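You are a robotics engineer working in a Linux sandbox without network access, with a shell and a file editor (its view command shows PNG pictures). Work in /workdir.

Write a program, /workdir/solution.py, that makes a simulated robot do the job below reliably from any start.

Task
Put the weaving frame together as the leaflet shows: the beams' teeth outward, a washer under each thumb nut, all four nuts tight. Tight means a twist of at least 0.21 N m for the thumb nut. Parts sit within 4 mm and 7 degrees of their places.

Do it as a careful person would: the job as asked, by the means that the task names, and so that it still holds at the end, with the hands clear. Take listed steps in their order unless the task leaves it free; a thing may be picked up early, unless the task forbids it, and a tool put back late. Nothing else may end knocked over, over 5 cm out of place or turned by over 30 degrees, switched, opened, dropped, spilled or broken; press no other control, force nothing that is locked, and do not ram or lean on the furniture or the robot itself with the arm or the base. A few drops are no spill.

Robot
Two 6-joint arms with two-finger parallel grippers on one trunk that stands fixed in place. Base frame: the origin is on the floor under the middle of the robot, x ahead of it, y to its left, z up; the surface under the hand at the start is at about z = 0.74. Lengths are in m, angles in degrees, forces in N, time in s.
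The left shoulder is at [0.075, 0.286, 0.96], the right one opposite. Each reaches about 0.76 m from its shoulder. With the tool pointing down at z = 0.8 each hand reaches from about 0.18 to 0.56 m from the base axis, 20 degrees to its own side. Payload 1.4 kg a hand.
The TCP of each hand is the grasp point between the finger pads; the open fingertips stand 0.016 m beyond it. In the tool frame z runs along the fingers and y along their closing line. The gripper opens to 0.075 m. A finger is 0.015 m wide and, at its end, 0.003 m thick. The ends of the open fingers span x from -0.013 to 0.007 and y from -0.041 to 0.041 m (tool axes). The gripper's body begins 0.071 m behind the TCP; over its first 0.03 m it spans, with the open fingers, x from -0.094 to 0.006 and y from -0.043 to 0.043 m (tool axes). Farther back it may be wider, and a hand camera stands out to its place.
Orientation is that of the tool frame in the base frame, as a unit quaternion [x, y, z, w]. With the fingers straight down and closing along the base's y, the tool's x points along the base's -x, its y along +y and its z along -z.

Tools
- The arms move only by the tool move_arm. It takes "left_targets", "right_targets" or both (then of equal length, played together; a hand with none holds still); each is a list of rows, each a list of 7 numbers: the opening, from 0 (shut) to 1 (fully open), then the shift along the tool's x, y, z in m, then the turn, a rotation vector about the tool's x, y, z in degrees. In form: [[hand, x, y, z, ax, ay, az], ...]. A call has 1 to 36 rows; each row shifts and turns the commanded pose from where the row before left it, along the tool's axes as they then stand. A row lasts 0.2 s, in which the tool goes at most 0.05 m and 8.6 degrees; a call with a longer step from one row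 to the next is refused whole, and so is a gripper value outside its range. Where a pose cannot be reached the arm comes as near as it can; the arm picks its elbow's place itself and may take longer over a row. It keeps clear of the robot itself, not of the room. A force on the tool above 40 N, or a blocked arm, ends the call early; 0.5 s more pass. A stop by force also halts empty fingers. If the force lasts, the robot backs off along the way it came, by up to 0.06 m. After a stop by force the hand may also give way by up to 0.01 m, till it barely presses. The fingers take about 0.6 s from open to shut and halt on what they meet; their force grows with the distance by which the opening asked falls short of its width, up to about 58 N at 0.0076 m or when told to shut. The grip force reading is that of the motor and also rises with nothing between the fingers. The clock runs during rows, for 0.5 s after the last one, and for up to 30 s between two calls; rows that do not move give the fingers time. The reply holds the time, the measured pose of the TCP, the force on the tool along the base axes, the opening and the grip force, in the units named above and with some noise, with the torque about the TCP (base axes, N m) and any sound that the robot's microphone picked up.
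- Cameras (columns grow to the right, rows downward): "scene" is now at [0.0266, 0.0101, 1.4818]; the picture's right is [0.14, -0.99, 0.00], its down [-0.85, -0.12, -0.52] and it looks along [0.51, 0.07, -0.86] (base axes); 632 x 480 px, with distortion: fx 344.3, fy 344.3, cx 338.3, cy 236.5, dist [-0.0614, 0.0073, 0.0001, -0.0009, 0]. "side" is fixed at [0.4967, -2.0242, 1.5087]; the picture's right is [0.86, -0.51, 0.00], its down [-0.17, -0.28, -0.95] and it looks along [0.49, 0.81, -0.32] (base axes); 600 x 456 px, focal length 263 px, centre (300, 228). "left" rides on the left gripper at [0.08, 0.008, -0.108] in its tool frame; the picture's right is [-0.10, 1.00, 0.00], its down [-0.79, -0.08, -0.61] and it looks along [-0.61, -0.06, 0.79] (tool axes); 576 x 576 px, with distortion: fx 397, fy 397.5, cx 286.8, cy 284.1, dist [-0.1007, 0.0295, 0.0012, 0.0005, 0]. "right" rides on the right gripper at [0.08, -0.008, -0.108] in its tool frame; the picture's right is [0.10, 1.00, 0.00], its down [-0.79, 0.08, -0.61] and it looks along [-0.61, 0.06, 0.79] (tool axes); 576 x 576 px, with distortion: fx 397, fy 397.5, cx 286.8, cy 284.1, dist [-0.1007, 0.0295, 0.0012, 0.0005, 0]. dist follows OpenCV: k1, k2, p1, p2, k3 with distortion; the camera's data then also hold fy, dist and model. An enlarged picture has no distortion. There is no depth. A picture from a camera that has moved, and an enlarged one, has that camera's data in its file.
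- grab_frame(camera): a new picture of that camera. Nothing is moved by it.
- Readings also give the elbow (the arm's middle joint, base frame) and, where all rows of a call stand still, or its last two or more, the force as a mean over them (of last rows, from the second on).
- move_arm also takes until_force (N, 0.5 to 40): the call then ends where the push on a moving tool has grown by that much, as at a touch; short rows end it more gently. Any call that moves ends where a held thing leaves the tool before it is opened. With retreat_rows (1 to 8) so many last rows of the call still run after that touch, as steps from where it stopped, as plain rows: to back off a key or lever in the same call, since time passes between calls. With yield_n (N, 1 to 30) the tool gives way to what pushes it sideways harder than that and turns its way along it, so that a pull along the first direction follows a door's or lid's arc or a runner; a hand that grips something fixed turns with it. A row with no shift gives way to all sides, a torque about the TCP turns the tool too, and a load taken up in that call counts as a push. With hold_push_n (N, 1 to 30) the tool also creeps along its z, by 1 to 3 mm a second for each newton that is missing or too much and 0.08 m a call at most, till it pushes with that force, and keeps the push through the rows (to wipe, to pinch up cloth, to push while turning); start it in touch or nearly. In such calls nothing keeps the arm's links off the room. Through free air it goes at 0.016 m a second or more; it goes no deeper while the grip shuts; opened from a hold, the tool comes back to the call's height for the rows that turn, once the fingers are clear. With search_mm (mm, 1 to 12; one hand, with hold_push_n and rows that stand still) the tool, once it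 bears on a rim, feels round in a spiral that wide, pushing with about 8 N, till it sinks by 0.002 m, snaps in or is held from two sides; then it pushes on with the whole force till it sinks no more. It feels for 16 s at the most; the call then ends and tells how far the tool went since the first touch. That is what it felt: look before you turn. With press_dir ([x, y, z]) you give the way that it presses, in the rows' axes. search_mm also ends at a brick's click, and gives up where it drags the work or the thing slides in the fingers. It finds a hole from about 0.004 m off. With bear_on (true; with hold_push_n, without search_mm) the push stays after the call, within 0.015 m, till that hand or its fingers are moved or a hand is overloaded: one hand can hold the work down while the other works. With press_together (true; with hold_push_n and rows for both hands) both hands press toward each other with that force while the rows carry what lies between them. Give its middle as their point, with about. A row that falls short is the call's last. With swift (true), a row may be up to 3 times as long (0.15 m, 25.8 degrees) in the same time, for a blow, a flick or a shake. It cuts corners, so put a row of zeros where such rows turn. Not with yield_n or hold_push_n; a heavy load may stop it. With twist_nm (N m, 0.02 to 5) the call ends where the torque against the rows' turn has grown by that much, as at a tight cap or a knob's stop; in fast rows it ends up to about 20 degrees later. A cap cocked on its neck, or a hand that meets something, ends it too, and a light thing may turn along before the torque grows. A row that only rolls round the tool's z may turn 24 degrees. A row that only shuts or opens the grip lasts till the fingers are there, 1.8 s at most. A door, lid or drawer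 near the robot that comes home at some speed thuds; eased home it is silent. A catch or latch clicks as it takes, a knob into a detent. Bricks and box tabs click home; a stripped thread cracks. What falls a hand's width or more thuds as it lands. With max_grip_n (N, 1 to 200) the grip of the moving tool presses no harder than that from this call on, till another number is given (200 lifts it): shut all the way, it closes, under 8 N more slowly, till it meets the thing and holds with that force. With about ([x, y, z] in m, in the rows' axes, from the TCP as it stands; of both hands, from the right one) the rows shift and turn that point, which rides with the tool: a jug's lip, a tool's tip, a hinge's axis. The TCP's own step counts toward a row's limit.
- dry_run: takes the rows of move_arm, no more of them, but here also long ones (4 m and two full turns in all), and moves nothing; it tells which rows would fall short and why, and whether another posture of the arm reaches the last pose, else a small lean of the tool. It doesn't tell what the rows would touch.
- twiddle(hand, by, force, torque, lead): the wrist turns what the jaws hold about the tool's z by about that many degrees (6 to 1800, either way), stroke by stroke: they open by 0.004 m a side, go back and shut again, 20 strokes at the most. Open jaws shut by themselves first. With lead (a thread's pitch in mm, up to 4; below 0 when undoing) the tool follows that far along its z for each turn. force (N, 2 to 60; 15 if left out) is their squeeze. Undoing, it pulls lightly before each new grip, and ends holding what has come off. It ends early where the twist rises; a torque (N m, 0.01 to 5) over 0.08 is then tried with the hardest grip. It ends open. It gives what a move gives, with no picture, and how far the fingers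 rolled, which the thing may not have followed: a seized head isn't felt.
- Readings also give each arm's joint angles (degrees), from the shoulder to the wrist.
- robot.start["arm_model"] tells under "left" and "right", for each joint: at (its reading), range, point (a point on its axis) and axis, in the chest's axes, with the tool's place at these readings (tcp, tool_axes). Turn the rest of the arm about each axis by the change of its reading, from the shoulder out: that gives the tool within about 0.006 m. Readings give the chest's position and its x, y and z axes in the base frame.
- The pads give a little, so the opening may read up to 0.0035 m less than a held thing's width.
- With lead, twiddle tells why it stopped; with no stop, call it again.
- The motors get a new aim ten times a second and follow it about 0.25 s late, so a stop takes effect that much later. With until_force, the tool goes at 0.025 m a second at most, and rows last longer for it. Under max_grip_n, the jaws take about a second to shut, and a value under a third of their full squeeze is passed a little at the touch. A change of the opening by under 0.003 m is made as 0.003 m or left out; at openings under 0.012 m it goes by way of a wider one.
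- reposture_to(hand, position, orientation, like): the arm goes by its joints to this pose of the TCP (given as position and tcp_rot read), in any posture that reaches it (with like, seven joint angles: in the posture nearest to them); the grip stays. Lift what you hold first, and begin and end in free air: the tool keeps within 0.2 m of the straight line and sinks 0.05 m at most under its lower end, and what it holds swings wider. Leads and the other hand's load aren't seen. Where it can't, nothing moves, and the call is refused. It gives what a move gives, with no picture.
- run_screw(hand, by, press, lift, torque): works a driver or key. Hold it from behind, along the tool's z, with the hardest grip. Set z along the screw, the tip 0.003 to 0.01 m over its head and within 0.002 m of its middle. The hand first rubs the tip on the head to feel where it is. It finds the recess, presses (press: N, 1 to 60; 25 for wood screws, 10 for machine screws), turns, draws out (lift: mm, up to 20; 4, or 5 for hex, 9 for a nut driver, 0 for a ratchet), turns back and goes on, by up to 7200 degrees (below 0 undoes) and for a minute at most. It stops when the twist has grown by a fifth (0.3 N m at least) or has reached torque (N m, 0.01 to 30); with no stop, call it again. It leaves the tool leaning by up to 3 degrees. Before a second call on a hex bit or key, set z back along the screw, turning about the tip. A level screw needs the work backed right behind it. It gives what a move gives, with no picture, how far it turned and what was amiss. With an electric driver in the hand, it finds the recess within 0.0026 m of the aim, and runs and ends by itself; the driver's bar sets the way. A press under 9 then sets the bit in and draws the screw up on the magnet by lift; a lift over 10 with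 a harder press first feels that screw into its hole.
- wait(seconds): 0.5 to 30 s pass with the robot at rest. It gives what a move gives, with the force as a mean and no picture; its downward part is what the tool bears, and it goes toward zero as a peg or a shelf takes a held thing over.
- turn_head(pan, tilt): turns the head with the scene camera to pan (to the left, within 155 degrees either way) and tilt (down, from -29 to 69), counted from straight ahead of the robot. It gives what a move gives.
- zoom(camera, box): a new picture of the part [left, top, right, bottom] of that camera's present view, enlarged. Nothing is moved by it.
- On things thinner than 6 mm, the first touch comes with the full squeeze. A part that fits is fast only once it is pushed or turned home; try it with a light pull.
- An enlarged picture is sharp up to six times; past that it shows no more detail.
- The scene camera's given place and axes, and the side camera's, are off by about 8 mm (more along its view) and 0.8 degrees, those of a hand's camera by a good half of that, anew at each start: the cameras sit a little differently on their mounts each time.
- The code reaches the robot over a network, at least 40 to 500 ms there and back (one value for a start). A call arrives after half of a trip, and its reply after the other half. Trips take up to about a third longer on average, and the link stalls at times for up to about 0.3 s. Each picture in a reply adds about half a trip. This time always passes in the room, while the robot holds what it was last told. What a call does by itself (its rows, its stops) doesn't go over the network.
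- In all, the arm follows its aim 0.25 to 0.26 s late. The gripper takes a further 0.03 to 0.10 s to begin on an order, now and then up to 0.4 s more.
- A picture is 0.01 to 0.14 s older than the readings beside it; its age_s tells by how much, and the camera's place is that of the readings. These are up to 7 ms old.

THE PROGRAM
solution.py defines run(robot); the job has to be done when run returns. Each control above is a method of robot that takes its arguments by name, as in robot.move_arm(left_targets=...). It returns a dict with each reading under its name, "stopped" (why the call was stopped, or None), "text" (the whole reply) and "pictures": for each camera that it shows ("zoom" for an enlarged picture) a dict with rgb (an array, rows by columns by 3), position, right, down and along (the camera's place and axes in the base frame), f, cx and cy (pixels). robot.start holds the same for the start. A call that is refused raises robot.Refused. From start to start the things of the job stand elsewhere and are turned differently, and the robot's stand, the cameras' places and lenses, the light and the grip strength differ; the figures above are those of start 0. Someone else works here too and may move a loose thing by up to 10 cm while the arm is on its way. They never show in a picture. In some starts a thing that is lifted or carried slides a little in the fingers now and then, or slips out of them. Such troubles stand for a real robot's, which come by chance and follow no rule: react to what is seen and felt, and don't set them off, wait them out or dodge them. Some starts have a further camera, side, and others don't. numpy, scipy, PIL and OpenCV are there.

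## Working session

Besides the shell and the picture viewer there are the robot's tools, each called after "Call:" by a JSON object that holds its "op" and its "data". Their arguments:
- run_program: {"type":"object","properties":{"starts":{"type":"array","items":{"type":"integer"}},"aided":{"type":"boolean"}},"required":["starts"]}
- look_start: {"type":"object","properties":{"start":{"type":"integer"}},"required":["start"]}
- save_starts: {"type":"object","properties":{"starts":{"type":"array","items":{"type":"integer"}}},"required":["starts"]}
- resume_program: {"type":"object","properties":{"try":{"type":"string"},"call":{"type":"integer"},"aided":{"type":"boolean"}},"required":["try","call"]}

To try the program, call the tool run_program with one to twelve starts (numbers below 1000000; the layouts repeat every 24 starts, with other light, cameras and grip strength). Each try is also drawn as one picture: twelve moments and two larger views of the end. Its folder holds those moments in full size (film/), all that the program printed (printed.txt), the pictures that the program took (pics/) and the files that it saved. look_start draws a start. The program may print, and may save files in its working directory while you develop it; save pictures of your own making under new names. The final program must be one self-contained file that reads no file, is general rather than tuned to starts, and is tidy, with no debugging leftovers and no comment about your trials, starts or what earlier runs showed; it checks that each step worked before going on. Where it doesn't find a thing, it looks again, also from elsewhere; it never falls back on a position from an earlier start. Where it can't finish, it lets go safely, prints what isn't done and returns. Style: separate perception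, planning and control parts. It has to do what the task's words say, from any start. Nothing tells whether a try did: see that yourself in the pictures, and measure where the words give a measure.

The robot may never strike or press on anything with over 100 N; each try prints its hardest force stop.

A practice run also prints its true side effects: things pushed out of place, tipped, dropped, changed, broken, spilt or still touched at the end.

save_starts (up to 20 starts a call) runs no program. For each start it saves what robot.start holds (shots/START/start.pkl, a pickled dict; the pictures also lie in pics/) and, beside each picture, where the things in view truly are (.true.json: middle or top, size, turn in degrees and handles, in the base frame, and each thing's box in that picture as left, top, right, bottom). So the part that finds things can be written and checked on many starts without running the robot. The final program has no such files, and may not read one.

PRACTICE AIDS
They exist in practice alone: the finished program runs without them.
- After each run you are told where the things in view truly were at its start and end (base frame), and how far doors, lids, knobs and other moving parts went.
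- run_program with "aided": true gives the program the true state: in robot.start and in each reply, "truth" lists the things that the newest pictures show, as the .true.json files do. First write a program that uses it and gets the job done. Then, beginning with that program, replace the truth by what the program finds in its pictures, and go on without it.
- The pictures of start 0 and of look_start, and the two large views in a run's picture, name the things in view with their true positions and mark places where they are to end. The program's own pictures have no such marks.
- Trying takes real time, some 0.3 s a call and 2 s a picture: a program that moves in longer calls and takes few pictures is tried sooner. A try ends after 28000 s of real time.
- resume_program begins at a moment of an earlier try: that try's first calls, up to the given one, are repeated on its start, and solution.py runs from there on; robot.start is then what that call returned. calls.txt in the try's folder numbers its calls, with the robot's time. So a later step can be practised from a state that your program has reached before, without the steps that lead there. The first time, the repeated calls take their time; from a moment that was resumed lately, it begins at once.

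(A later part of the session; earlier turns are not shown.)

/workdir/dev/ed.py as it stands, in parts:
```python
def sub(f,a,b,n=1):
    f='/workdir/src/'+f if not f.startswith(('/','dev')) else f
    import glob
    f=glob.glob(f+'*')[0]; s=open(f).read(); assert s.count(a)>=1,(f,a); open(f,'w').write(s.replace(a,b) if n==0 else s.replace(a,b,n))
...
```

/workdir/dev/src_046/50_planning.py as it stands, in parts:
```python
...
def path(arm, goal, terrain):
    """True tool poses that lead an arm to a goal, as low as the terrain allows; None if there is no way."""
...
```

```bash
cd /workdir && md5sum solution.py dev/solution_clean_046.py && df -h . | tail -1 && ls && ls src && cat src/67_screwing.py
```

```text
f0e70e6f8ce8051f60846c8d9f23d9a6  solution.py
f0e70e6f8ce8051f60846c8d9f23d9a6  dev/solution_clean_046.py
/dev/vda        252G   46G   37G  56% /
dev
pics
runs
shots
solution.py
src
start0
00_head.py
10_geometry.py
20_kit.py
25_world.py
30_vision.py
32_finding.py
34_tracking.py
40_kinematics.py
50_planning.py
60_control.py
65_handling.py
67_screwing.py
70_job.py
# ======================================================================================
# Control: screwing the nuts down
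# ======================================================================================
class Screwing:
    """Runs one nut down its stud and tightens it, with the other hand holding the base."""
    TWIST = 0.36       # N m, on top of what is read while the nut runs freely
    STIFFNESS = 0.025  # N m per degree, once it is seated
    PITCH = 1 * MM
    MOST_TURNS = 14
    LEANING = 8 * MM   # how far the holding hand aims below the base's top
    OPEN, SHUT = NUT.widths[0] + 9 * MM, NUT.widths[0] - 5 * MM

    def __init__(self, hands, nut):
        self.hands, self.scene, self.eyes, self.nut = hands, hands.scene, hands.eyes, nut
        self.plan = Turning(self.scene, hands.arms, nut)
        if not np.isfinite(self.plan.cost):
            raise Setback("a nut cannot be reached for turning")
        self.arm, self.helper = self.plan.arm, self.plan.arm.partner
        self.height = nut.local[2, 3] - NUT.places[nut.place][2, 3]
        self.turned = 0.0

    def run(self):
        self.hold_base()
        self.approach()
        self.run_down()
        self.tighten()
        self.arm.glide(self.tool_at(self.angle(), 0.012))
        self.measure()
        self.arm.glide(shifted(self.arm.pose, EZ * 0.02))
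        self.helper.glide(shifted(self.helper.pose, EZ * 0.04))
        if self.height > 2.5 * MM:
            raise Setback("a nut has stuck above its washer")
        self.nut.tight = True

    def tool_at(self, angle, lift=0.0):
        """The turning hand's pose at an angle of its stroke."""
        stud = self.scene.place_pose(NUT, self.nut.place)
        return shifted(stud @ turn(EZ, -angle) @ self.plan.grasp, EZ * (self.height + lift))

    def arc(self, start, end, degrees, lift=0.0):
        """The rows for a part of the stroke."""
        angles = np.linspace(start, end, int(abs(end - start) / degrees) + 2)[1:]
        return self.arm.rows([self.tool_at(angle, lift) for angle in angles], 0.03, degrees * 1.05)

    def angle(self):
        """How far along its stroke the turning hand is."""
        middle = self.plan.span / 2
        return middle + wrapped(heading(self.tool_at(middle)[:3, 1]) - heading(self.arm.pose[:3, 1]))

    def holding_pose(self, height):
        return shifted(self.scene.base.pose @ self.plan.hold, EZ * height)

    def hold_base(self):
        self.helper.grip = 0.0
        self.hands.bring(self.helper, self.holding_pose(0.035))
        self.eyes.look(self.helper, self.scene.base)
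        self.helper.glide(self.holding_pose(5 * MM), 2 * MM)
        self.helper.press(self.holding_pose(-self.LEANING), 0.003)

    def approach(self):
        self.arm.grip = self.OPEN
        self.arm.travel(self.tool_at(0, 0.03), self.scene.terrain())
        if not self.measure():
            self.nut.set_loose()
            raise Setback("the nut does not show on its stud")
        self.arm.glide(self.tool_at(0, 0.012), 2 * MM)
        self.arm.glide(self.tool_at(0), 1.5 * MM, 0.006)
        self.measure()

    def measure(self):
        """Looks how high the nut stands on its stud; returns whether it shows."""
        nut = self.nut
        nut.spread = spread_of((0.3, 0.3, 1), (0.5, 0.5, 6))
        if self.eyes.look(self.arm, nut) < STILL_THERE:
            return False
        seen = inverse(NUT.places[nut.place]) @ nut.local
        sight = apply(inverse(nut.pose), (self.arm.pose @ self.arm.mount)[:3, 3]) @ seen[:3, :3].T
        self.height = seen[2, 3] - sight[2] * (seen[:2, 3] @ sight[:2]) / (sight[:2] @ sight[:2])
        nut.local = NUT.places[nut.place] @ at(z=self.height / MM, yaw=heading(seen[:3, 0]))
        return True

    def count(self, degrees):
        """Takes note of a turn of the nut, after which its flats lie along the fingers."""
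        self.turned += max(degrees, 30)
        if self.turned > self.MOST_TURNS * 360:
            raise Setback("a nut does not come tight")
        self.height = max(self.height - degrees / 360 * self.PITCH, 0)
        flats = heading(self.plan.grasp[:3, 1]) - heading(NUT.grasps[0][:3, 1]) - self.angle()
        self.nut.local = NUT.places[self.nut.place] @ at(z=self.height / MM, yaw=flats)

    def go_back(self):
        """Brings the open fingers to the start of a stroke."""
        arm = self.arm
        if arm.stopped:
            self.helper.press(self.holding_pose(-self.LEANING), 0.004)
        if arm.grip < self.OPEN or self.angle() > 5:
            arm.play([arm.grip_row(self.OPEN)] + self.arc(self.angle(), 0, 24.1), 0.55, swift=True)
        if gap(arm.pose, self.tool_at(0))[0] > 2 * MM:
            arm.glide(self.tool_at(0), 2 * MM)

    def run_down(self):
        """Quick strokes, until the nut is about half a turn from its seat."""
        arm, span = self.arm, self.plan.span
        while (strokes := int(min((self.height / self.PITCH - 0.3) * 360, 600) // span)) > 0:
            self.go_back()
            rows = []
            for _ in range(strokes):
                rows += [arm.grip_row(self.SHUT)] + self.arc(0, span, 24.1, -0.7 * MM)
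                rows += [arm.grip_row(self.OPEN)] + self.arc(span, 0, 24.1)
            arm.play(rows, 0.55, swift=True, twist_nm=self.TWIST)
            if arm.stopped:
                arm.grip = self.SHUT
                return
            self.count(strokes * span)
            self.measure()

    def tighten(self):
        """Turns the nut on in steps and feels the twist after each, until that is high enough."""
        arm, span, twists = self.arm, self.plan.span, []
        missing, nearly = self.TWIST, 0
        while missing > 0 and nearly < 5:   # a weak grip slips over the nut's corners just short of the full twist
            self.go_back()
            arm.set_grip(0, 200)
            if not -4.5 * MM < arm.opening - NUT.widths[0] < 2.5 * MM:
                raise Setback("the fingers did not close on the nut")
            angle = 0.0
            while angle < span and missing > 0 and not arm.stopped:
                ahead = min(angle + np.clip(missing / self.STIFFNESS, 3, 15), span)
                arm.play(self.arc(angle, ahead, 8.1, -0.7 * MM), 0)
                twists.append(arm.twist)
                missing = self.TWIST + np.clip(np.median(twists[:7]), 0.03, 0.2) - arm.twist
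                angle, nearly = ahead, nearly + (missing < 0.08)
            self.count(angle)
        arm.set_grip(self.OPEN)
```

```bash
cd /workdir && cat dev/ends047.py && cat dev/build.sh && diff -r src dev/src_046 && echo same
```

```text
import numpy as np
D={
184:([(.52,-.097,.777,-91),(.521,.132,.777,89)],[(.445,-.012,.78,-91),(.595,-.013,.78,-90)],(.519,-.013,.794,-91),(.521,.057,.791,-91),[(.597,.126),(.444,-.092),(.594,-.094),(.447,.128)]),
177:([(.525,-.056,.777,-97),(.55,.172,.777,83)],[(.609,.019,.78,83),(.459,.036,.78,84)],(.534,.028,.794,-96),(.542,.098,.791,-97),[(.624,.159),(.475,.176),(.599,-.06),(.45,-.043)]),
168:([(.52,-.044,.777,-90),(.52,.185,.777,90)],[(.444,.041,.78,90),(.594,.04,.78,-91)],(.518,.04,.794,90),(.52,.111,.791,-91),[(.594,-.04),(.596,.18),(.446,.181),(.444,-.039)]),
170:([(.413,-.096,.777,-91),(.418,.134,.777,89)],[(.34,-.009,.78,89),(.49,-.012,.78,89)],(.414,-.01,.794,-91),(.417,.059,.791,-92),[(.494,.128),(.344,.131),(.339,-.089),(.489,-.092)]),
173:([(.474,.284,.777,88),(.467,.055,.777,-92)],[(.544,.137,.78,88),(.394,.142,.78,88)],(.467,.14,.794,-92),(.471,.209,.791,88),[(.548,.277),(.542,.057),(.392,.061),(.399,.281)]),
175:([(.519,.005,.777,-90),(.52,.234,.777,90)],[(.595,.089,.78,-90),(.444,.09,.78,90)],(.519,.089,.794,90),(.52,.159,.791,-90),[(.445,.23),(.595,.229),(.594,.009),(.444,.01)]),
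176:([(.421,.057,.777,-89),(.417,.287,.777,91)],[(.494,.143,.78,91),(.344,.14,.78,-89)],(.417,.142,.794,91),(.418,.211,.791,-89),[(.492,.283),(.342,.28),(.346,.06),(.496,.063)]),
178:([(.523,-.098,.777,-91),(.526,.132,.777,89)],[(.449,-.012,.78,90),(.599,-.013,.78,-90)],(.525,-.012,.794,90),(.525,.058,.791,-91),[(.451,.128),(.598,-.094),(.448,-.092),(.601,.126)]),
179:([(.466,-.094,.777,-90),(.469,.136,.777,90)],[(.392,-.009,.78,-90),(.542,-.01,.78,90)],(.467,-.009,.794,-90),(.468,.061,.791,-91),[(.543,.13),(.541,-.09),(.391,-.089),(.393,.131)]),
181:([(.463,-.095,.777,-91),(.467,.135,.777,89)],[(.539,-.012,.78,-91),(.389,-.009,.78,-90)],(.464,-.011,.794,-91),(.466,.06,.791,-91),[(.541,.129),(.388,-.09),(.538,-.091),(.391,.13)]),
187:([(.472,.109,.777,-90),(.471,.339,.777,90)],[(.546,.194,.78,-90),(.395,.193,.78,90)],(.469,.194,.794,90),(.471,.263,.791,90),[(.396,.114),(.546,.334),(.546,.114),(.396,.334)]),
189:([(.468,-.043,.777,-90),(.466,.187,.777,90)],[(.392,.042,.78,-90),(.542,.043,.78,-90)],(.468,.042,.794,-90),(.467,.112,.791,-89),[(.542,-.038),(.541,.182),(.392,-.038),(.391,.182)]),
}
w=lambda a,p:(a+p/2)%p-p/2
for s,(be,bl,bar,comb,nuts) in D.items():
    n=np.array(nuts)[:,:2]; c=n.mean(0); m=np.sign(n-c)*[.075,.11]
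    th=np.arctan2(np.sum(m[:,0]*(n-c)[:,1]-m[:,1]*(n-c)[:,0]),np.sum(m*(n-c))); R=np.array([[np.cos(th),-np.sin(th)],[np.sin(th),np.cos(th)]])
    loc=lambda p:(np.array(p[:2])-c)@R*1000; t=np.degrees(th); out=[]
    for b in be: k=np.sign(loc(b)[1]); out.append(('beam',np.linalg.norm(loc(b)-[0,k*115]),abs(w(b[3]-t-90*k,360))))
    for b in bl: k=np.sign(loc(b)[0]); out.append(('block',np.linalg.norm(loc(b)-[k*75,-30]),abs(w(b[3]-t-90,180))))
    out.append(('bar',np.linalg.norm(loc(bar)-[0,-30]),abs(w(bar[3]-t-90,180)))); out.append(('comb',np.linalg.norm(loc(comb)-[0,40]),abs(w(comb[3]-t-90,180))))
    print(s,f'frame {c.round(3)} {t:.1f}',*[f'{a} {d:.1f}mm/{g:.1f}' for a,d,g in out])
#!/bin/bash
# build.sh [extra dev files]: joins src/*.py (and dev files) into solution.py
cd /workdir; python3 - "$@" <<'P'
import glob,sys
parts=[open(f).read().strip('\n') for f in sorted(glob.glob('src/*.py'))+sys.argv[1:]]
open('solution.py','w').write('\n\n\n'.join(parts)+'\n')
compile(open('solution.py').read(),'solution.py','exec')
P
same
```

```bash
cd /workdir && cat dev/ed.py | head -30 && python3 - <<'P'
import sys
sys.path.insert(0,'dev')
from ed import sub
sub('67','''        """Turns the nut on in steps and feels the twist after each, until that is high enough."""
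        arm, span, twists = self.arm, self.plan.span, []
        missing, nearly = self.TWIST, 0
        while missing > 0 and nearly < 5:   # a weak grip slips over the nut's corners just short of the full twist
''','''        """Turns the nut on in steps and feels the twist after each, until that is high enough.

        Single readings scatter, and a weak grip slips over the nut's corners just short of the full twist;
        so each reading counts the more the higher it is, and the counts have to add up.
        """
        arm, span, twists = self.arm, self.plan.span, []
        missing, proof = self.TWIST, 0
        while proof < self.PROOF:
''')
sub('67','''            while angle < span and missing > 0 and not arm.stopped:''','''            while angle < span and proof < self.PROOF and not arm.stopped:''')
sub('67','''                angle, nearly = ahead, nearly + (missing < 0.08)
''','''                proof += (missing < 0.08) + 2 * (missing < 0) + 3 * (missing < -0.2)
                angle = ahead
''')
sub('67','''    STIFFNESS = 0.025  # N m per degree, once it is seated
''','''    STIFFNESS = 0.025  # N m per degree, once it is seated
    PROOF = 6          # as much as two readings of the full twist
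''')
P
diff -r src dev/src_046; awk 'length>120' src/*.py; cat dev/all15; grep -n "def twist" -A8 src/60_control.py
```

```text
def sub(f,a,b,n=1):
    f='/workdir/src/'+f if not f.startswith(('/','dev')) else f
    import glob
    f=glob.glob(f+'*')[0]; s=open(f).read(); assert s.count(a)>=1,(f,a); open(f,'w').write(s.replace(a,b) if n==0 else s.replace(a,b,n))
def cut(f,a,b,new):
    """replaces from a up to (not including) b; b=None: to the end"""
    import glob
    f=glob.glob('/workdir/src/'+f+'*' if not f.startswith(('/','dev')) else f)[0]; s=open(f).read(); i=s.index(a); j=len(s) if b is None else s.index(b,i+1); open(f,'w').write(s[:i]+new+s[j:])
diff -r src/67_screwing.py dev/src_046/67_screwing.py
8d7
<     PROOF = 6          # as much as two readings of the full twist
119,123c118
<         """Turns the nut on in steps and feels the twist after each, until that is high enough.
< 
<         Single readings scatter, and a weak grip slips over the nut's corners just short of the full twist;
<         so each reading counts the more the higher it is, and the counts have to add up.
<         """
---
>         """Turns the nut on in steps and feels the twist after each, until that is high enough."""
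125,126c120,121
<         missing, proof = self.TWIST, 0
<         while proof < self.PROOF:
---
>         missing, nearly = self.TWIST, 0
>         while missing > 0 and nearly < 5:   # a weak grip slips over the nut's corners just short of the full twist
132c127
<             while angle < span and proof < self.PROOF and not arm.stopped:
---
>             while angle < span and missing > 0 and not arm.stopped:
137,138c132
<                 proof += (missing < 0.08) + 2 * (missing < 0) + 3 * (missing < -0.2)
<                 angle = ahead
---
>                 angle, nearly = ahead, nearly + (missing < 0.08)
#!/bin/bash
cd /workdir; export OMP_NUM_THREADS=1 OPENBLAS_NUM_THREADS=1; (python3 dev/t15.py -0 "$@" > /tmp/p1 2>&1 & python3 dev/t15.py -1 "$@" > /tmp/p2 2>&1; wait); cat /tmp/p1 /tmp/p2 | sort | sed -E 's/(be|wa|nu|ba)[LR][0-9]+>[0-9]\([0-5]\) //g; s/T[lr][0-9]+ //g; s/be[LR][0-9]+>s\([0-9]+\) //g; s/sim .*cpu//' | cut -c1-330
```

```bash
cd /workdir && grep -n "twist" src/60_control.py; timeout 560 dev/all15 040_start105 040_start97
```

```text
26:        self.twist = reply[f"{self.side}_wrist_torque"][2]
0105 beL28>0(6) waR10>s(12) waR20>s(11) blL35>0(5) blR24>1(2) coR55>0(12)  16s
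0_97 waR45>1(12) waR20>s(11) nuR0>s(6) blL35>0(3) blR35SLIDE[-9  0] blR20SLIDE[-2 -1] blR42>1(13) coR28>s(11) coL12>0(0)  19s
```

```bash
cd /workdir && dev/build.sh && md5sum solution.py && cp solution.py dev/solution_clean_051.py && rm -rf dev/src_051 && cp -r src dev/src_051 && diff solution.py dev/solution_clean_046.py | wc -l && grep -nE "open\(|pickle|truth|/workdir|import " solution.py && du -sh runs && df -h . | tail -1
```

```text
4a2b0900c846040c97b2b2a84e6505f7  solution.py
25
7:import contextlib
8:import functools
9:import itertools
10:import math
12:import cv2
13:import numpy as np
14:from scipy.ndimage import minimum_filter
15:from scipy.spatial import ConvexHull
16:from scipy.spatial.transform import Rotation
44G	runs
/dev/vda        252G   46G   37G  56% /
```

Call:
{"op": "run_program", "data": {"starts": [193,195,196,198,204,206,207,209,210,212,214,215]}}

```text
start 193: the program ran to its end; ended at 1525 s after 793 calls; force stops 0; side effects: none; picture: runs/051_start193/film.png
truly, at the start (base frame, m): toothed warp beam middle [0.51, 0.37, 0.767], turned -90.0 degrees; heddle block middle [0.649, -0.269, 0.753], turned 146.0 degrees; toothed warp beam middle [0.51, 0.44, 0.767], turned -90.0 degrees; heddle block middle [0.392, -0.155, 0.772], turned -151.0 degrees; grooved heddle bar middle [0.472, 0.586, 0.76], turned 82.0 degrees; weaving comb middle [0.62, -0.19, 0.789], turned -90.0 degrees; thick washer middle [0.545, -0.03, 0.759], turned -90.0 degrees; thick washer middle [0.545, -0.085, 0.759], turned -90.0 degrees; thick washer middle [0.545, -0.14, 0.759], turned -90.0 degrees; thick washer middle [0.545, -0.195, 0.759], turned -90.0 degrees; thumb nut middle [0.436, -0.028, 0.756], turned 9.0 degrees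; thumb nut middle [0.489, -0.088, 0.756], turned -177.0 degrees; thumb nut middle [0.484, -0.214, 0.756], turned -50.0 degrees; thumb nut middle [0.375, -0.235, 0.756], turned 74.0 degrees; frame base middle [0.52, 0.17, 0.776], turned -90.0 degrees; weaving frame board middle [0.51, 0.17, 0.754], turned -90.0 degrees
truly, at the end (base frame, m): toothed warp beam middle [0.524, 0.059, 0.777], turned -91.0 degrees; heddle block middle [0.449, 0.144, 0.78], turned -90.0 degrees; toothed warp beam middle [0.525, 0.288, 0.777], turned 89.0 degrees; heddle block middle [0.599, 0.143, 0.78], turned -90.0 degrees; grooved heddle bar middle [0.524, 0.144, 0.794], turned 89.0 degrees; weaving comb middle [0.524, 0.214, 0.791], turned -90.0 degrees; thumb nut middle [0.6, 0.283, 0.796], turned -54.0 degrees; thumb nut middle [0.598, 0.063, 0.796], turned -164.0 degrees; thumb nut middle [0.448, 0.064, 0.796], turned -86.0 degrees; thumb nut middle [0.45, 0.284, 0.796], turned 136.0 degrees
Looking again: the block has not come along.
The weaving frame is put together.

start 195: the program ran to its end; ended at 1521 s after 770 calls; force stops 0; side effects: none; picture: runs/051_start195/film.png
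truly, at the start (base frame, m): toothed warp beam middle [0.51, 0.32, 0.767], turned -90.0 degrees; heddle block middle [0.571, -0.324, 0.75], turned 126.0 degrees; toothed warp beam middle [0.51, 0.39, 0.767], turned -90.0 degrees; heddle block middle [0.538, -0.288, 0.772], turned -70.0 degrees; weaving comb middle [0.62, -0.24, 0.789], turned -90.0 degrees; thick washer middle [0.545, -0.08, 0.759], turned -90.0 degrees; thick washer middle [0.545, -0.135, 0.759], turned -90.0 degrees; thick washer middle [0.545, -0.19, 0.759], turned -90.0 degrees; thick washer middle [0.545, -0.245, 0.759], turned -90.0 degrees; thumb nut middle [0.393, -0.059, 0.756], turned -111.0 degrees; thumb nut middle [0.456, -0.044, 0.756], turned -88.0 degrees; thumb nut middle [0.402, -0.177, 0.756], turned 66.0 degrees; thumb nut middle [0.479, -0.226, 0.756], turned 79.0 degrees; frame base middle [0.52, 0.12, 0.776], turned -90.0 degrees; weaving frame board middle [0.51, 0.12, 0.754], turned -90.0 degrees
truly, at the end (base frame, m): toothed warp beam middle [0.522, 0.008, 0.777], turned -92.0 degrees; heddle block middle [0.448, 0.095, 0.78], turned -91.0 degrees; toothed warp beam middle [0.528, 0.237, 0.777], turned 89.0 degrees; heddle block middle [0.598, 0.09, 0.78], turned -91.0 degrees; grooved heddle bar middle [0.523, 0.093, 0.794], turned 89.0 degrees; weaving comb middle [0.525, 0.162, 0.791], turned -91.0 degrees; thumb nut middle [0.602, 0.231, 0.796], turned -164.0 degrees; thumb nut middle [0.596, 0.011, 0.796], turned -108.0 degrees; thumb nut middle [0.446, 0.014, 0.796], turned 105.0 degrees; thumb nut middle [0.452, 0.234, 0.796], turned 102.0 degrees
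The weaving frame is put together.

start 196: the program ran to its end; ended at 1336 s after 734 calls; force stops 0; side effects: none; picture: runs/051_start196/film.png
truly, at the start (base frame, m): toothed warp beam middle [0.46, 0.27, 0.767], turned -90.0 degrees; heddle block middle [0.523, -0.102, 0.761], turned 89.0 degrees; toothed warp beam middle [0.46, 0.34, 0.767], turned -90.0 degrees; heddle block middle [0.61, -0.219, 0.772], turned 101.0 degrees; grooved heddle bar middle [0.376, 0.465, 0.76], turned 69.0 degrees; weaving comb middle [0.57, -0.29, 0.789], turned -90.0 degrees; thick washer middle [0.495, -0.13, 0.759], turned -90.0 degrees; thick washer middle [0.495, -0.185, 0.759], turned -90.0 degrees; thick washer middle [0.495, -0.24, 0.759], turned -90.0 degrees; thick washer middle [0.495, -0.295, 0.759], turned -90.0 degrees; thumb nut middle [0.321, -0.124, 0.756], turned 162.0 degrees; thumb nut middle [0.511, -0.34, 0.756], turned -56.0 degrees; thumb nut middle [0.342, -0.307, 0.756], turned -74.0 degrees; thumb nut middle [0.331, -0.2, 0.756], turned 114.0 degrees; frame base middle [0.47, 0.07, 0.776], turned -90.0 degrees; weaving frame board middle [0.46, 0.07, 0.754], turned -90.0 degrees
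truly, at the end (base frame, m): toothed warp beam middle [0.467, -0.043, 0.777], turned -90.0 degrees; heddle block middle [0.391, 0.041, 0.78], turned -90.0 degrees; toothed warp beam middle [0.466, 0.186, 0.777], turned 90.0 degrees; heddle block middle [0.541, 0.04, 0.78], turned 90.0 degrees; grooved heddle bar middle [0.465, 0.041, 0.794], turned 90.0 degrees; weaving comb middle [0.467, 0.111, 0.791], turned -91.0 degrees; thick washer middle [0.542, -0.04, 0.787], turned 16.0 degrees; thick washer middle [0.541, 0.181, 0.787], turned -18.0 degrees; thick washer middle [0.392, -0.039, 0.787], turned 104.0 degrees; thumb nut middle [0.542, 0.181, 0.796], turned 170.0 degrees; thumb nut middle [0.392, 0.181, 0.796], turned 8.0 degrees; thumb nut middle [0.391, -0.039, 0.796], turned 35.0 degrees; thumb nut middle [0.541, -0.039, 0.796], turned 51.0 degrees
The weaving frame is put together.

start 198: the program ran to its end; ended at 1413 s after 707 calls; force stops 0; side effects: none; picture: runs/051_start198/film.png
truly, at the start (base frame, m): toothed warp beam middle [0.51, 0.32, 0.767], turned -90.0 degrees; heddle block middle [0.481, -0.115, 0.772], turned 70.0 degrees; toothed warp beam middle [0.51, 0.39, 0.767], turned -90.0 degrees; heddle block middle [0.62, -0.15, 0.776], turned -90.0 degrees; grooved heddle bar middle [0.515, 0.528, 0.76], turned 91.0 degrees; weaving comb middle [0.62, -0.24, 0.789], turned -90.0 degrees; thick washer middle [0.545, -0.08, 0.759], turned -90.0 degrees; thick washer middle [0.545, -0.135, 0.759], turned -90.0 degrees; thick washer middle [0.545, -0.19, 0.759], turned -90.0 degrees; thick washer middle [0.545, -0.245, 0.759], turned -90.0 degrees; thumb nut middle [0.423, -0.045, 0.756], turned 60.0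 degrees; thumb nut middle [0.538, -0.309, 0.749], turned -170.0 degrees; thumb nut middle [0.374, -0.253, 0.756], turned 97.0 degrees; thumb nut middle [0.495, -0.23, 0.756], turned -62.0 degrees; frame base middle [0.52, 0.12, 0.776], turned -90.0 degrees; weaving frame board middle [0.51, 0.12, 0.754], turned -90.0 degrees
truly, at the end (base frame, m): toothed warp beam middle [0.525, 0.009, 0.777], turned -89.0 degrees; heddle block middle [0.598, 0.094, 0.78], turned 91.0 degrees; toothed warp beam middle [0.52, 0.238, 0.777], turned 91.0 degrees; heddle block middle [0.447, 0.092, 0.78], turned -89.0 degrees; grooved heddle bar middle [0.521, 0.093, 0.794], turned 91.0 degrees; weaving comb middle [0.522, 0.163, 0.791], turned -89.0 degrees; thick washer middle [0.445, 0.231, 0.787], turned -44.0 degrees; thumb nut middle [0.595, 0.235, 0.796], turned 37.0 degrees; thumb nut middle [0.599, 0.015, 0.796], turned -40.0 degrees; thumb nut middle [0.449, 0.012, 0.796], turned -91.0 degrees; thumb nut middle [0.445, 0.232, 0.796], turned -74.0 degrees
The weaving frame is put together.

start 204: the program ran to its end; ended at 1699 s after 816 calls; force stops 0; side effects: none; picture: runs/051_start204/film.png
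truly, at the start (base frame, m): toothed warp beam middle [0.51, 0.37, 0.767], turned -90.0 degrees; heddle block middle [0.553, 0.011, 0.772], turned 164.0 degrees; toothed warp beam middle [0.51, 0.44, 0.767], turned -90.0 degrees; heddle block middle [0.411, -0.161, 0.772], turned 133.0 degrees; grooved heddle bar middle [0.44, 0.581, 0.76], turned 152.0 degrees; weaving comb middle [0.62, -0.19, 0.789], turned -90.0 degrees; thick washer middle [0.545, -0.03, 0.759], turned -90.0 degrees; thick washer middle [0.545, -0.085, 0.759], turned -90.0 degrees; thick washer middle [0.545, -0.14, 0.759], turned -90.0 degrees; thick washer middle [0.545, -0.195, 0.759], turned -90.0 degrees; thumb nut middle [0.438, 0.001, 0.756], turned 5.0 degrees; thumb nut middle [0.437, -0.053, 0.756], turned -112.0 degrees; thumb nut middle [0.375, -0.232, 0.756], turned 2.0 degrees; thumb nut middle [0.478, -0.171, 0.756], turned -173.0 degrees; frame base middle [0.52, 0.17, 0.776], turned -90.0 degrees; weaving frame board middle [0.51, 0.17, 0.754], turned -90.0 degrees
truly, at the end (base frame, m): toothed warp beam middle [0.519, 0.29, 0.777], turned 91.0 degrees; heddle block middle [0.447, 0.143, 0.78], turned 91.0 degrees; toothed warp beam middle [0.523, 0.059, 0.777], turned -89.0 degrees; heddle block middle [0.596, 0.145, 0.78], turned -89.0 degrees; grooved heddle bar middle [0.522, 0.144, 0.794], turned 91.0 degrees; weaving comb middle [0.52, 0.215, 0.791], turned 91.0 degrees; thick washer middle [0.445, 0.284, 0.787], turned 36.0 degrees; thumb nut middle [0.594, 0.286, 0.796], turned 80.0 degrees; thumb nut middle [0.597, 0.066, 0.796], turned -33.0 degrees; thumb nut middle [0.444, 0.283, 0.796], turned -32.0 degrees; thumb nut middle [0.447, 0.063, 0.796], turned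 -76.0 degrees
Looking again: the fingers did not close on the washer as they should.
The weaving frame is put together.

start 206: the program ran to its end; ended at 1165 s after 659 calls; force stops 0; side effects: none; picture: runs/051_start206/film.png
truly, at the start (base frame, m): toothed warp beam middle [0.41, 0.27, 0.767], turned -90.0 degrees; heddle block middle [0.52, -0.13, 0.776], turned -90.0 degrees; toothed warp beam middle [0.41, 0.34, 0.767], turned -90.0 degrees; heddle block middle [0.484, -0.256, 0.772], turned -105.0 degrees; grooved heddle bar middle [0.483, 0.483, 0.76], turned 107.0 degrees; weaving comb middle [0.52, -0.29, 0.789], turned -90.0 degrees; thick washer middle [0.445, -0.13, 0.759], turned -90.0 degrees; thick washer middle [0.445, -0.185, 0.759], turned -90.0 degrees; thick washer middle [0.445, -0.24, 0.759], turned -90.0 degrees; thick washer middle [0.445, -0.295, 0.759], turned -90.0 degrees; thumb nut middle [0.354, -0.099, 0.756], turned -176.0 degrees; thumb nut middle [0.274, -0.359, 0.75], turned -18.0 degrees; thumb nut middle [0.336, -0.239, 0.756], turned -92.0 degrees; thumb nut middle [0.274, -0.259, 0.756], turned -85.0 degrees; frame base middle [0.42, 0.07, 0.776], turned -90.0 degrees; weaving frame board middle [0.41, 0.07, 0.754], turned -90.0 degrees
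truly, at the end (base frame, m): toothed warp beam middle [0.418, -0.045, 0.777], turned -91.0 degrees; heddle block middle [0.493, 0.039, 0.78], turned -91.0 degrees; toothed warp beam middle [0.42, 0.185, 0.777], turned 90.0 degrees; heddle block middle [0.344, 0.04, 0.78], turned -91.0 degrees; grooved heddle bar middle [0.418, 0.039, 0.794], turned 89.0 degrees; weaving comb middle [0.419, 0.11, 0.791], turned -91.0 degrees; thick washer middle [0.495, 0.178, 0.787], turned -52.0 degrees; thick washer middle [0.492, -0.04, 0.787], turned 11.0 degrees; thick washer middle [0.343, -0.039, 0.787], turned 119.0 degrees; thumb nut middle [0.495, 0.179, 0.796], turned -106.0 degrees; thumb nut middle [0.345, 0.181, 0.796], turned 148.0 degrees; thumb nut middle [0.493, -0.041, 0.796], turned -171.0 degrees; thumb nut middle [0.343, -0.039, 0.796], turned 79.0 degrees
The weaving frame is put together.

start 207: the program ran to its end; ended at 1406 s after 787 calls; force stops 0; side effects: none; picture: runs/051_start207/film.png
truly, at the start (base frame, m): toothed warp beam middle [0.41, 0.32, 0.767], turned -90.0 degrees; heddle block middle [0.443, -0.317, 0.753], turned 20.0 degrees; toothed warp beam middle [0.41, 0.39, 0.767], turned -90.0 degrees; heddle block middle [0.581, -0.225, 0.755], turned -32.0 degrees; grooved heddle bar middle [0.41, 0.471, 0.766], turned -90.0 degrees; weaving comb middle [0.52, -0.24, 0.789], turned -90.0 degrees; thick washer middle [0.445, -0.08, 0.759], turned -90.0 degrees; thick washer middle [0.445, -0.135, 0.759], turned -90.0 degrees; thick washer middle [0.445, -0.19, 0.759], turned -90.0 degrees; thick washer middle [0.445, -0.245, 0.759], turned -90.0 degrees; thumb nut middle [0.387, -0.106, 0.756], turned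 69.0 degrees; thumb nut middle [0.298, -0.108, 0.756], turned -31.0 degrees; thumb nut middle [0.318, -0.241, 0.756], turned -66.0 degrees; thumb nut middle [0.299, -0.171, 0.756], turned -175.0 degrees; frame base middle [0.42, 0.12, 0.776], turned -90.0 degrees; weaving frame board middle [0.41, 0.12, 0.754], turned -90.0 degrees
truly, at the end (base frame, m): toothed warp beam middle [0.416, 0.007, 0.777], turned -91.0 degrees; heddle block middle [0.492, 0.091, 0.78], turned 90.0 degrees; toothed warp beam middle [0.417, 0.237, 0.777], turned 90.0 degrees; heddle block middle [0.341, 0.092, 0.78], turned 90.0 degrees; grooved heddle bar middle [0.416, 0.092, 0.794], turned -90.0 degrees; weaving comb middle [0.417, 0.162, 0.791], turned 90.0 degrees; thick washer middle [0.342, 0.012, 0.787], turned -15.0 degrees; thick washer middle [0.491, 0.012, 0.787], turned -16.0 degrees; thumb nut middle [0.491, 0.012, 0.796], turned 47.0 degrees; thumb nut middle [0.492, 0.232, 0.796], turned -1.0 degrees; thumb nut middle [0.341, 0.012, 0.796], turned 52.0 degrees; thumb nut middle [0.342, 0.232, 0.796], turned -48.0 degrees
Looking again: the bar is not in the fingers as it was.
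The weaving frame is put together.

start 209: the program ran to its end; ended at 1664 s after 760 calls; force stops 0; side effects: none; picture: runs/051_start209/film.png
truly, at the start (base frame, m): toothed warp beam middle [0.51, 0.37, 0.767], turned -90.0 degrees; heddle block middle [0.571, -0.077, 0.767], turned -174.0 degrees; toothed warp beam middle [0.51, 0.44, 0.767], turned -90.0 degrees; heddle block middle [0.399, -0.136, 0.772], turned -116.0 degrees; grooved heddle bar middle [0.504, 0.557, 0.76], turned -47.0 degrees; weaving comb middle [0.62, -0.19, 0.789], turned -90.0 degrees; thick washer middle [0.545, -0.03, 0.759], turned -90.0 degrees; thick washer middle [0.545, -0.085, 0.761], turned -91.0 degrees; thick washer middle [0.545, -0.14, 0.759], turned -90.0 degrees; thick washer middle [0.545, -0.195, 0.759], turned -90.0 degrees; thumb nut middle [0.397, -0.029, 0.756], turned -108.0 degrees; thumb nut middle [0.381, -0.259, 0.751], turned 7.0 degrees; thumb nut middle [0.487, -0.1, 0.756], turned -87.0 degrees; thumb nut middle [0.657, -0.134, 0.756], turned 124.0 degrees; frame base middle [0.52, 0.17, 0.776], turned -90.0 degrees; weaving frame board middle [0.51, 0.17, 0.754], turned -90.0 degrees
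truly, at the end (base frame, m): toothed warp beam middle [0.522, 0.06, 0.777], turned -90.0 degrees; heddle block middle [0.446, 0.144, 0.78], turned 90.0 degrees; toothed warp beam middle [0.521, 0.29, 0.777], turned 90.0 degrees; heddle block middle [0.596, 0.145, 0.78], turned -90.0 degrees; grooved heddle bar middle [0.521, 0.145, 0.794], turned -90.0 degrees; weaving comb middle [0.521, 0.214, 0.791], turned 90.0 degrees; thick washer middle [0.597, 0.066, 0.787], turned -126.0 degrees; thick washer middle [0.447, 0.065, 0.787], turned -121.0 degrees; thumb nut middle [0.596, 0.285, 0.796], turned -163.0 degrees; thumb nut middle [0.447, 0.064, 0.796], turned 166.0 degrees; thumb nut middle [0.597, 0.065, 0.796], turned -74.0 degrees; thumb nut middle [0.446, 0.284, 0.796], turned -149.0 degrees
The weaving frame is put together.

start 210: the program ran to its end; ended at 1163 s after 673 calls; force stops 0; side effects: none; picture: runs/051_start210/film.png
truly, at the start (base frame, m): toothed warp beam middle [0.41, 0.27, 0.767], turned -90.0 degrees; heddle block middle [0.483, -0.124, 0.772], turned 74.0 degrees; toothed warp beam middle [0.41, 0.34, 0.767], turned -90.0 degrees; heddle block middle [0.52, -0.2, 0.776], turned -90.0 degrees; grooved heddle bar middle [0.371, 0.513, 0.751], turned 89.0 degrees; weaving comb middle [0.52, -0.29, 0.789], turned -90.0 degrees; thick washer middle [0.445, -0.13, 0.759], turned -90.0 degrees; thick washer middle [0.445, -0.185, 0.759], turned -90.0 degrees; thick washer middle [0.445, -0.24, 0.759], turned -90.0 degrees; thick washer middle [0.445, -0.295, 0.759], turned -90.0 degrees; thumb nut middle [0.301, -0.127, 0.756], turned 173.0 degrees; thumb nut middle [0.397, -0.173, 0.756], turned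 17.0 degrees; thumb nut middle [0.309, -0.282, 0.756], turned 120.0 degrees; thumb nut middle [0.491, -0.339, 0.756], turned -13.0 degrees; frame base middle [0.42, 0.07, 0.776], turned -90.0 degrees; weaving frame board middle [0.41, 0.07, 0.754], turned -90.0 degrees
truly, at the end (base frame, m): toothed warp beam middle [0.412, -0.045, 0.777], turned -91.0 degrees; heddle block middle [0.339, 0.041, 0.78], turned 89.0 degrees; toothed warp beam middle [0.417, 0.184, 0.777], turned 89.0 degrees; heddle block middle [0.488, 0.038, 0.78], turned -92.0 degrees; grooved heddle bar middle [0.414, 0.039, 0.794], turned 89.0 degrees; weaving comb middle [0.415, 0.11, 0.791], turned 89.0 degrees; thick washer middle [0.492, 0.177, 0.787], turned -116.0 degrees; thick washer middle [0.487, -0.042, 0.787], turned -67.0 degrees; thick washer middle [0.337, -0.039, 0.787], turned -53.0 degrees; thumb nut middle [0.492, 0.178, 0.796], turned 18.0 degrees; thumb nut middle [0.487, -0.042, 0.796], turned 102.0 degrees; thumb nut middle [0.337, -0.039, 0.796], turned -171.0 degrees; thumb nut middle [0.342, 0.181, 0.796], turned -18.0 degrees
The weaving frame is put together.

start 212: the program ran to its end; ended at 1342 s after 722 calls; force stops 0; side effects: none; picture: runs/051_start212/film.png
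truly, at the start (base frame, m): toothed warp beam middle [0.51, 0.22, 0.767], turned -90.0 degrees; heddle block middle [0.374, -0.181, 0.772], turned 112.0 degrees; toothed warp beam middle [0.51, 0.29, 0.767], turned -90.0 degrees; heddle block middle [0.566, -0.286, 0.764], turned -83.0 degrees; grooved heddle bar middle [0.518, 0.433, 0.76], turned 78.0 degrees; weaving comb middle [0.62, -0.34, 0.789], turned -90.0 degrees; thick washer middle [0.545, -0.18, 0.759], turned -90.0 degrees; thick washer middle [0.545, -0.235, 0.759], turned -90.0 degrees; thick washer middle [0.539, -0.295, 0.759], turned -64.0 degrees; thick washer middle [0.545, -0.345, 0.759], turned -90.0 degrees; thumb nut middle [0.389, -0.232, 0.756], turned -103.0 degrees; thumb nut middle [0.429, -0.155, 0.756], turned -75.0 degrees; thumb nut middle [0.481, -0.283, 0.756], turned -47.0 degrees; thumb nut middle [0.395, -0.294, 0.756], turned 121.0 degrees; frame base middle [0.52, 0.02, 0.776], turned -90.0 degrees; weaving frame board middle [0.51, 0.02, 0.754], turned -90.0 degrees
truly, at the end (base frame, m): toothed warp beam middle [0.524, -0.093, 0.777], turned -90.0 degrees; heddle block middle [0.598, -0.008, 0.78], turned 90.0 degrees; toothed warp beam middle [0.523, 0.137, 0.777], turned 90.0 degrees; heddle block middle [0.448, -0.008, 0.78], turned 90.0 degrees; grooved heddle bar middle [0.522, -0.008, 0.794], turned 90.0 degrees; weaving comb middle [0.523, 0.062, 0.791], turned -90.0 degrees; thick washer middle [0.448, -0.088, 0.787], turned 133.0 degrees; thick washer middle [0.598, 0.132, 0.787], turned 53.0 degrees; thick washer middle [0.599, -0.088, 0.787], turned 4.0 degrees; thumb nut middle [0.448, -0.088, 0.796], turned 54.0 degrees; thumb nut middle [0.598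, 0.132, 0.796], turned -88.0 degrees; thumb nut middle [0.598, -0.088, 0.796], turned -103.0 degrees; thumb nut middle [0.448, 0.132, 0.796], turned 103.0 degrees
The weaving frame is put together.

start 214: the program ran to its end; ended at 1476 s after 682 calls; force stops 0; side effects: none; picture: runs/051_start214/film.png
truly, at the start (base frame, m): toothed warp beam middle [0.46, 0.42, 0.767], turned -90.0 degrees; heddle block middle [0.454, -0.035, 0.772], turned 115.0 degrees; toothed warp beam middle [0.46, 0.49, 0.767], turned -90.0 degrees; heddle block middle [0.57, -0.05, 0.776], turned -90.0 degrees; grooved heddle bar middle [0.412, 0.61, 0.76], turned -81.0 degrees; weaving comb middle [0.57, -0.14, 0.789], turned -90.0 degrees; thick washer middle [0.495, 0.02, 0.759], turned -90.0 degrees; thick washer middle [0.495, -0.035, 0.759], turned -90.0 degrees; thick washer middle [0.495, -0.09, 0.759], turned -90.0 degrees; thick washer middle [0.495, -0.145, 0.759], turned -90.0 degrees; thumb nut middle [0.386, 0.044, 0.756], turned 36.0 degrees; thumb nut middle [0.315, 0.042, 0.756], turned 87.0 degrees; thumb nut middle [0.321, -0.122, 0.756], turned -25.0 degrees; thumb nut middle [0.373, -0.175, 0.756], turned -166.0 degrees; frame base middle [0.47, 0.22, 0.776], turned -90.0 degrees; weaving frame board middle [0.46, 0.22, 0.754], turned -90.0 degrees
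truly, at the end (base frame, m): toothed warp beam middle [0.471, 0.109, 0.777], turned -90.0 degrees; heddle block middle [0.546, 0.195, 0.78], turned 90.0 degrees; toothed warp beam middle [0.47, 0.339, 0.777], turned 90.0 degrees; heddle block middle [0.396, 0.194, 0.78], turned -90.0 degrees; grooved heddle bar middle [0.47, 0.195, 0.794], turned -89.0 degrees; weaving comb middle [0.47, 0.264, 0.791], turned 90.0 degrees; thick washer middle [0.545, 0.334, 0.787], turned 91.0 degrees; thick washer middle [0.395, 0.334, 0.787], turned -88.0 degrees; thumb nut middle [0.395, 0.334, 0.796], turned 103.0 degrees; thumb nut middle [0.546, 0.115, 0.796], turned 162.0 degrees; thumb nut middle [0.545, 0.335, 0.796], turned -139.0 degrees; thumb nut middle [0.396, 0.114, 0.796], turned 136.0 degrees
The weaving frame is put together.

start 215: the program ran to its end; ended at 1259 s after 729 calls; force stops 0; side effects: none; picture: runs/051_start215/film.png
truly, at the start (base frame, m): toothed warp beam middle [0.51, 0.27, 0.767], turned -90.0 degrees; heddle block middle [0.62, -0.13, 0.776], turned -90.0 degrees; toothed warp beam middle [0.51, 0.34, 0.767], turned -90.0 degrees; heddle block middle [0.586, -0.325, 0.772], turned 115.0 degrees; grooved heddle bar middle [0.483, 0.485, 0.76], turned -72.0 degrees; weaving comb middle [0.62, -0.29, 0.789], turned -90.0 degrees; thick washer middle [0.545, -0.13, 0.759], turned -90.0 degrees; thick washer middle [0.545, -0.185, 0.759], turned -90.0 degrees; thick washer middle [0.545, -0.24, 0.759], turned -90.0 degrees; thick washer middle [0.545, -0.295, 0.759], turned -90.0 degrees; thumb nut middle [0.439, -0.174, 0.756], turned -146.0 degrees; thumb nut middle [0.369, -0.134, 0.756], turned 84.0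 degrees; thumb nut middle [0.401, -0.259, 0.756], turned 167.0 degrees; thumb nut middle [0.653, -0.338, 0.756], turned -174.0 degrees; frame base middle [0.52, 0.07, 0.776], turned -90.0 degrees; weaving frame board middle [0.51, 0.07, 0.754], turned -90.0 degrees
truly, at the end (base frame, m): toothed warp beam middle [0.525, -0.041, 0.777], turned -89.0 degrees; heddle block middle [0.448, 0.042, 0.78], turned -89.0 degrees; toothed warp beam middle [0.521, 0.188, 0.777], turned 91.0 degrees; heddle block middle [0.598, 0.044, 0.78], turned 91.0 degrees; grooved heddle bar middle [0.523, 0.043, 0.794], turned -89.0 degrees; weaving comb middle [0.522, 0.113, 0.791], turned -89.0 degrees; thick washer middle [0.6, -0.036, 0.787], turned -25.0 degrees; thick washer middle [0.595, 0.184, 0.787], turned 39.0 degrees; thumb nut middle [0.599, -0.035, 0.796], turned -101.0 degrees; thumb nut middle [0.596, 0.185, 0.796], turned 78.0 degrees; thumb nut middle [0.449, -0.038, 0.796], turned -86.0 degrees; thumb nut middle [0.446, 0.182, 0.796], turned -90.0 degrees
The weaving frame is put together.
```

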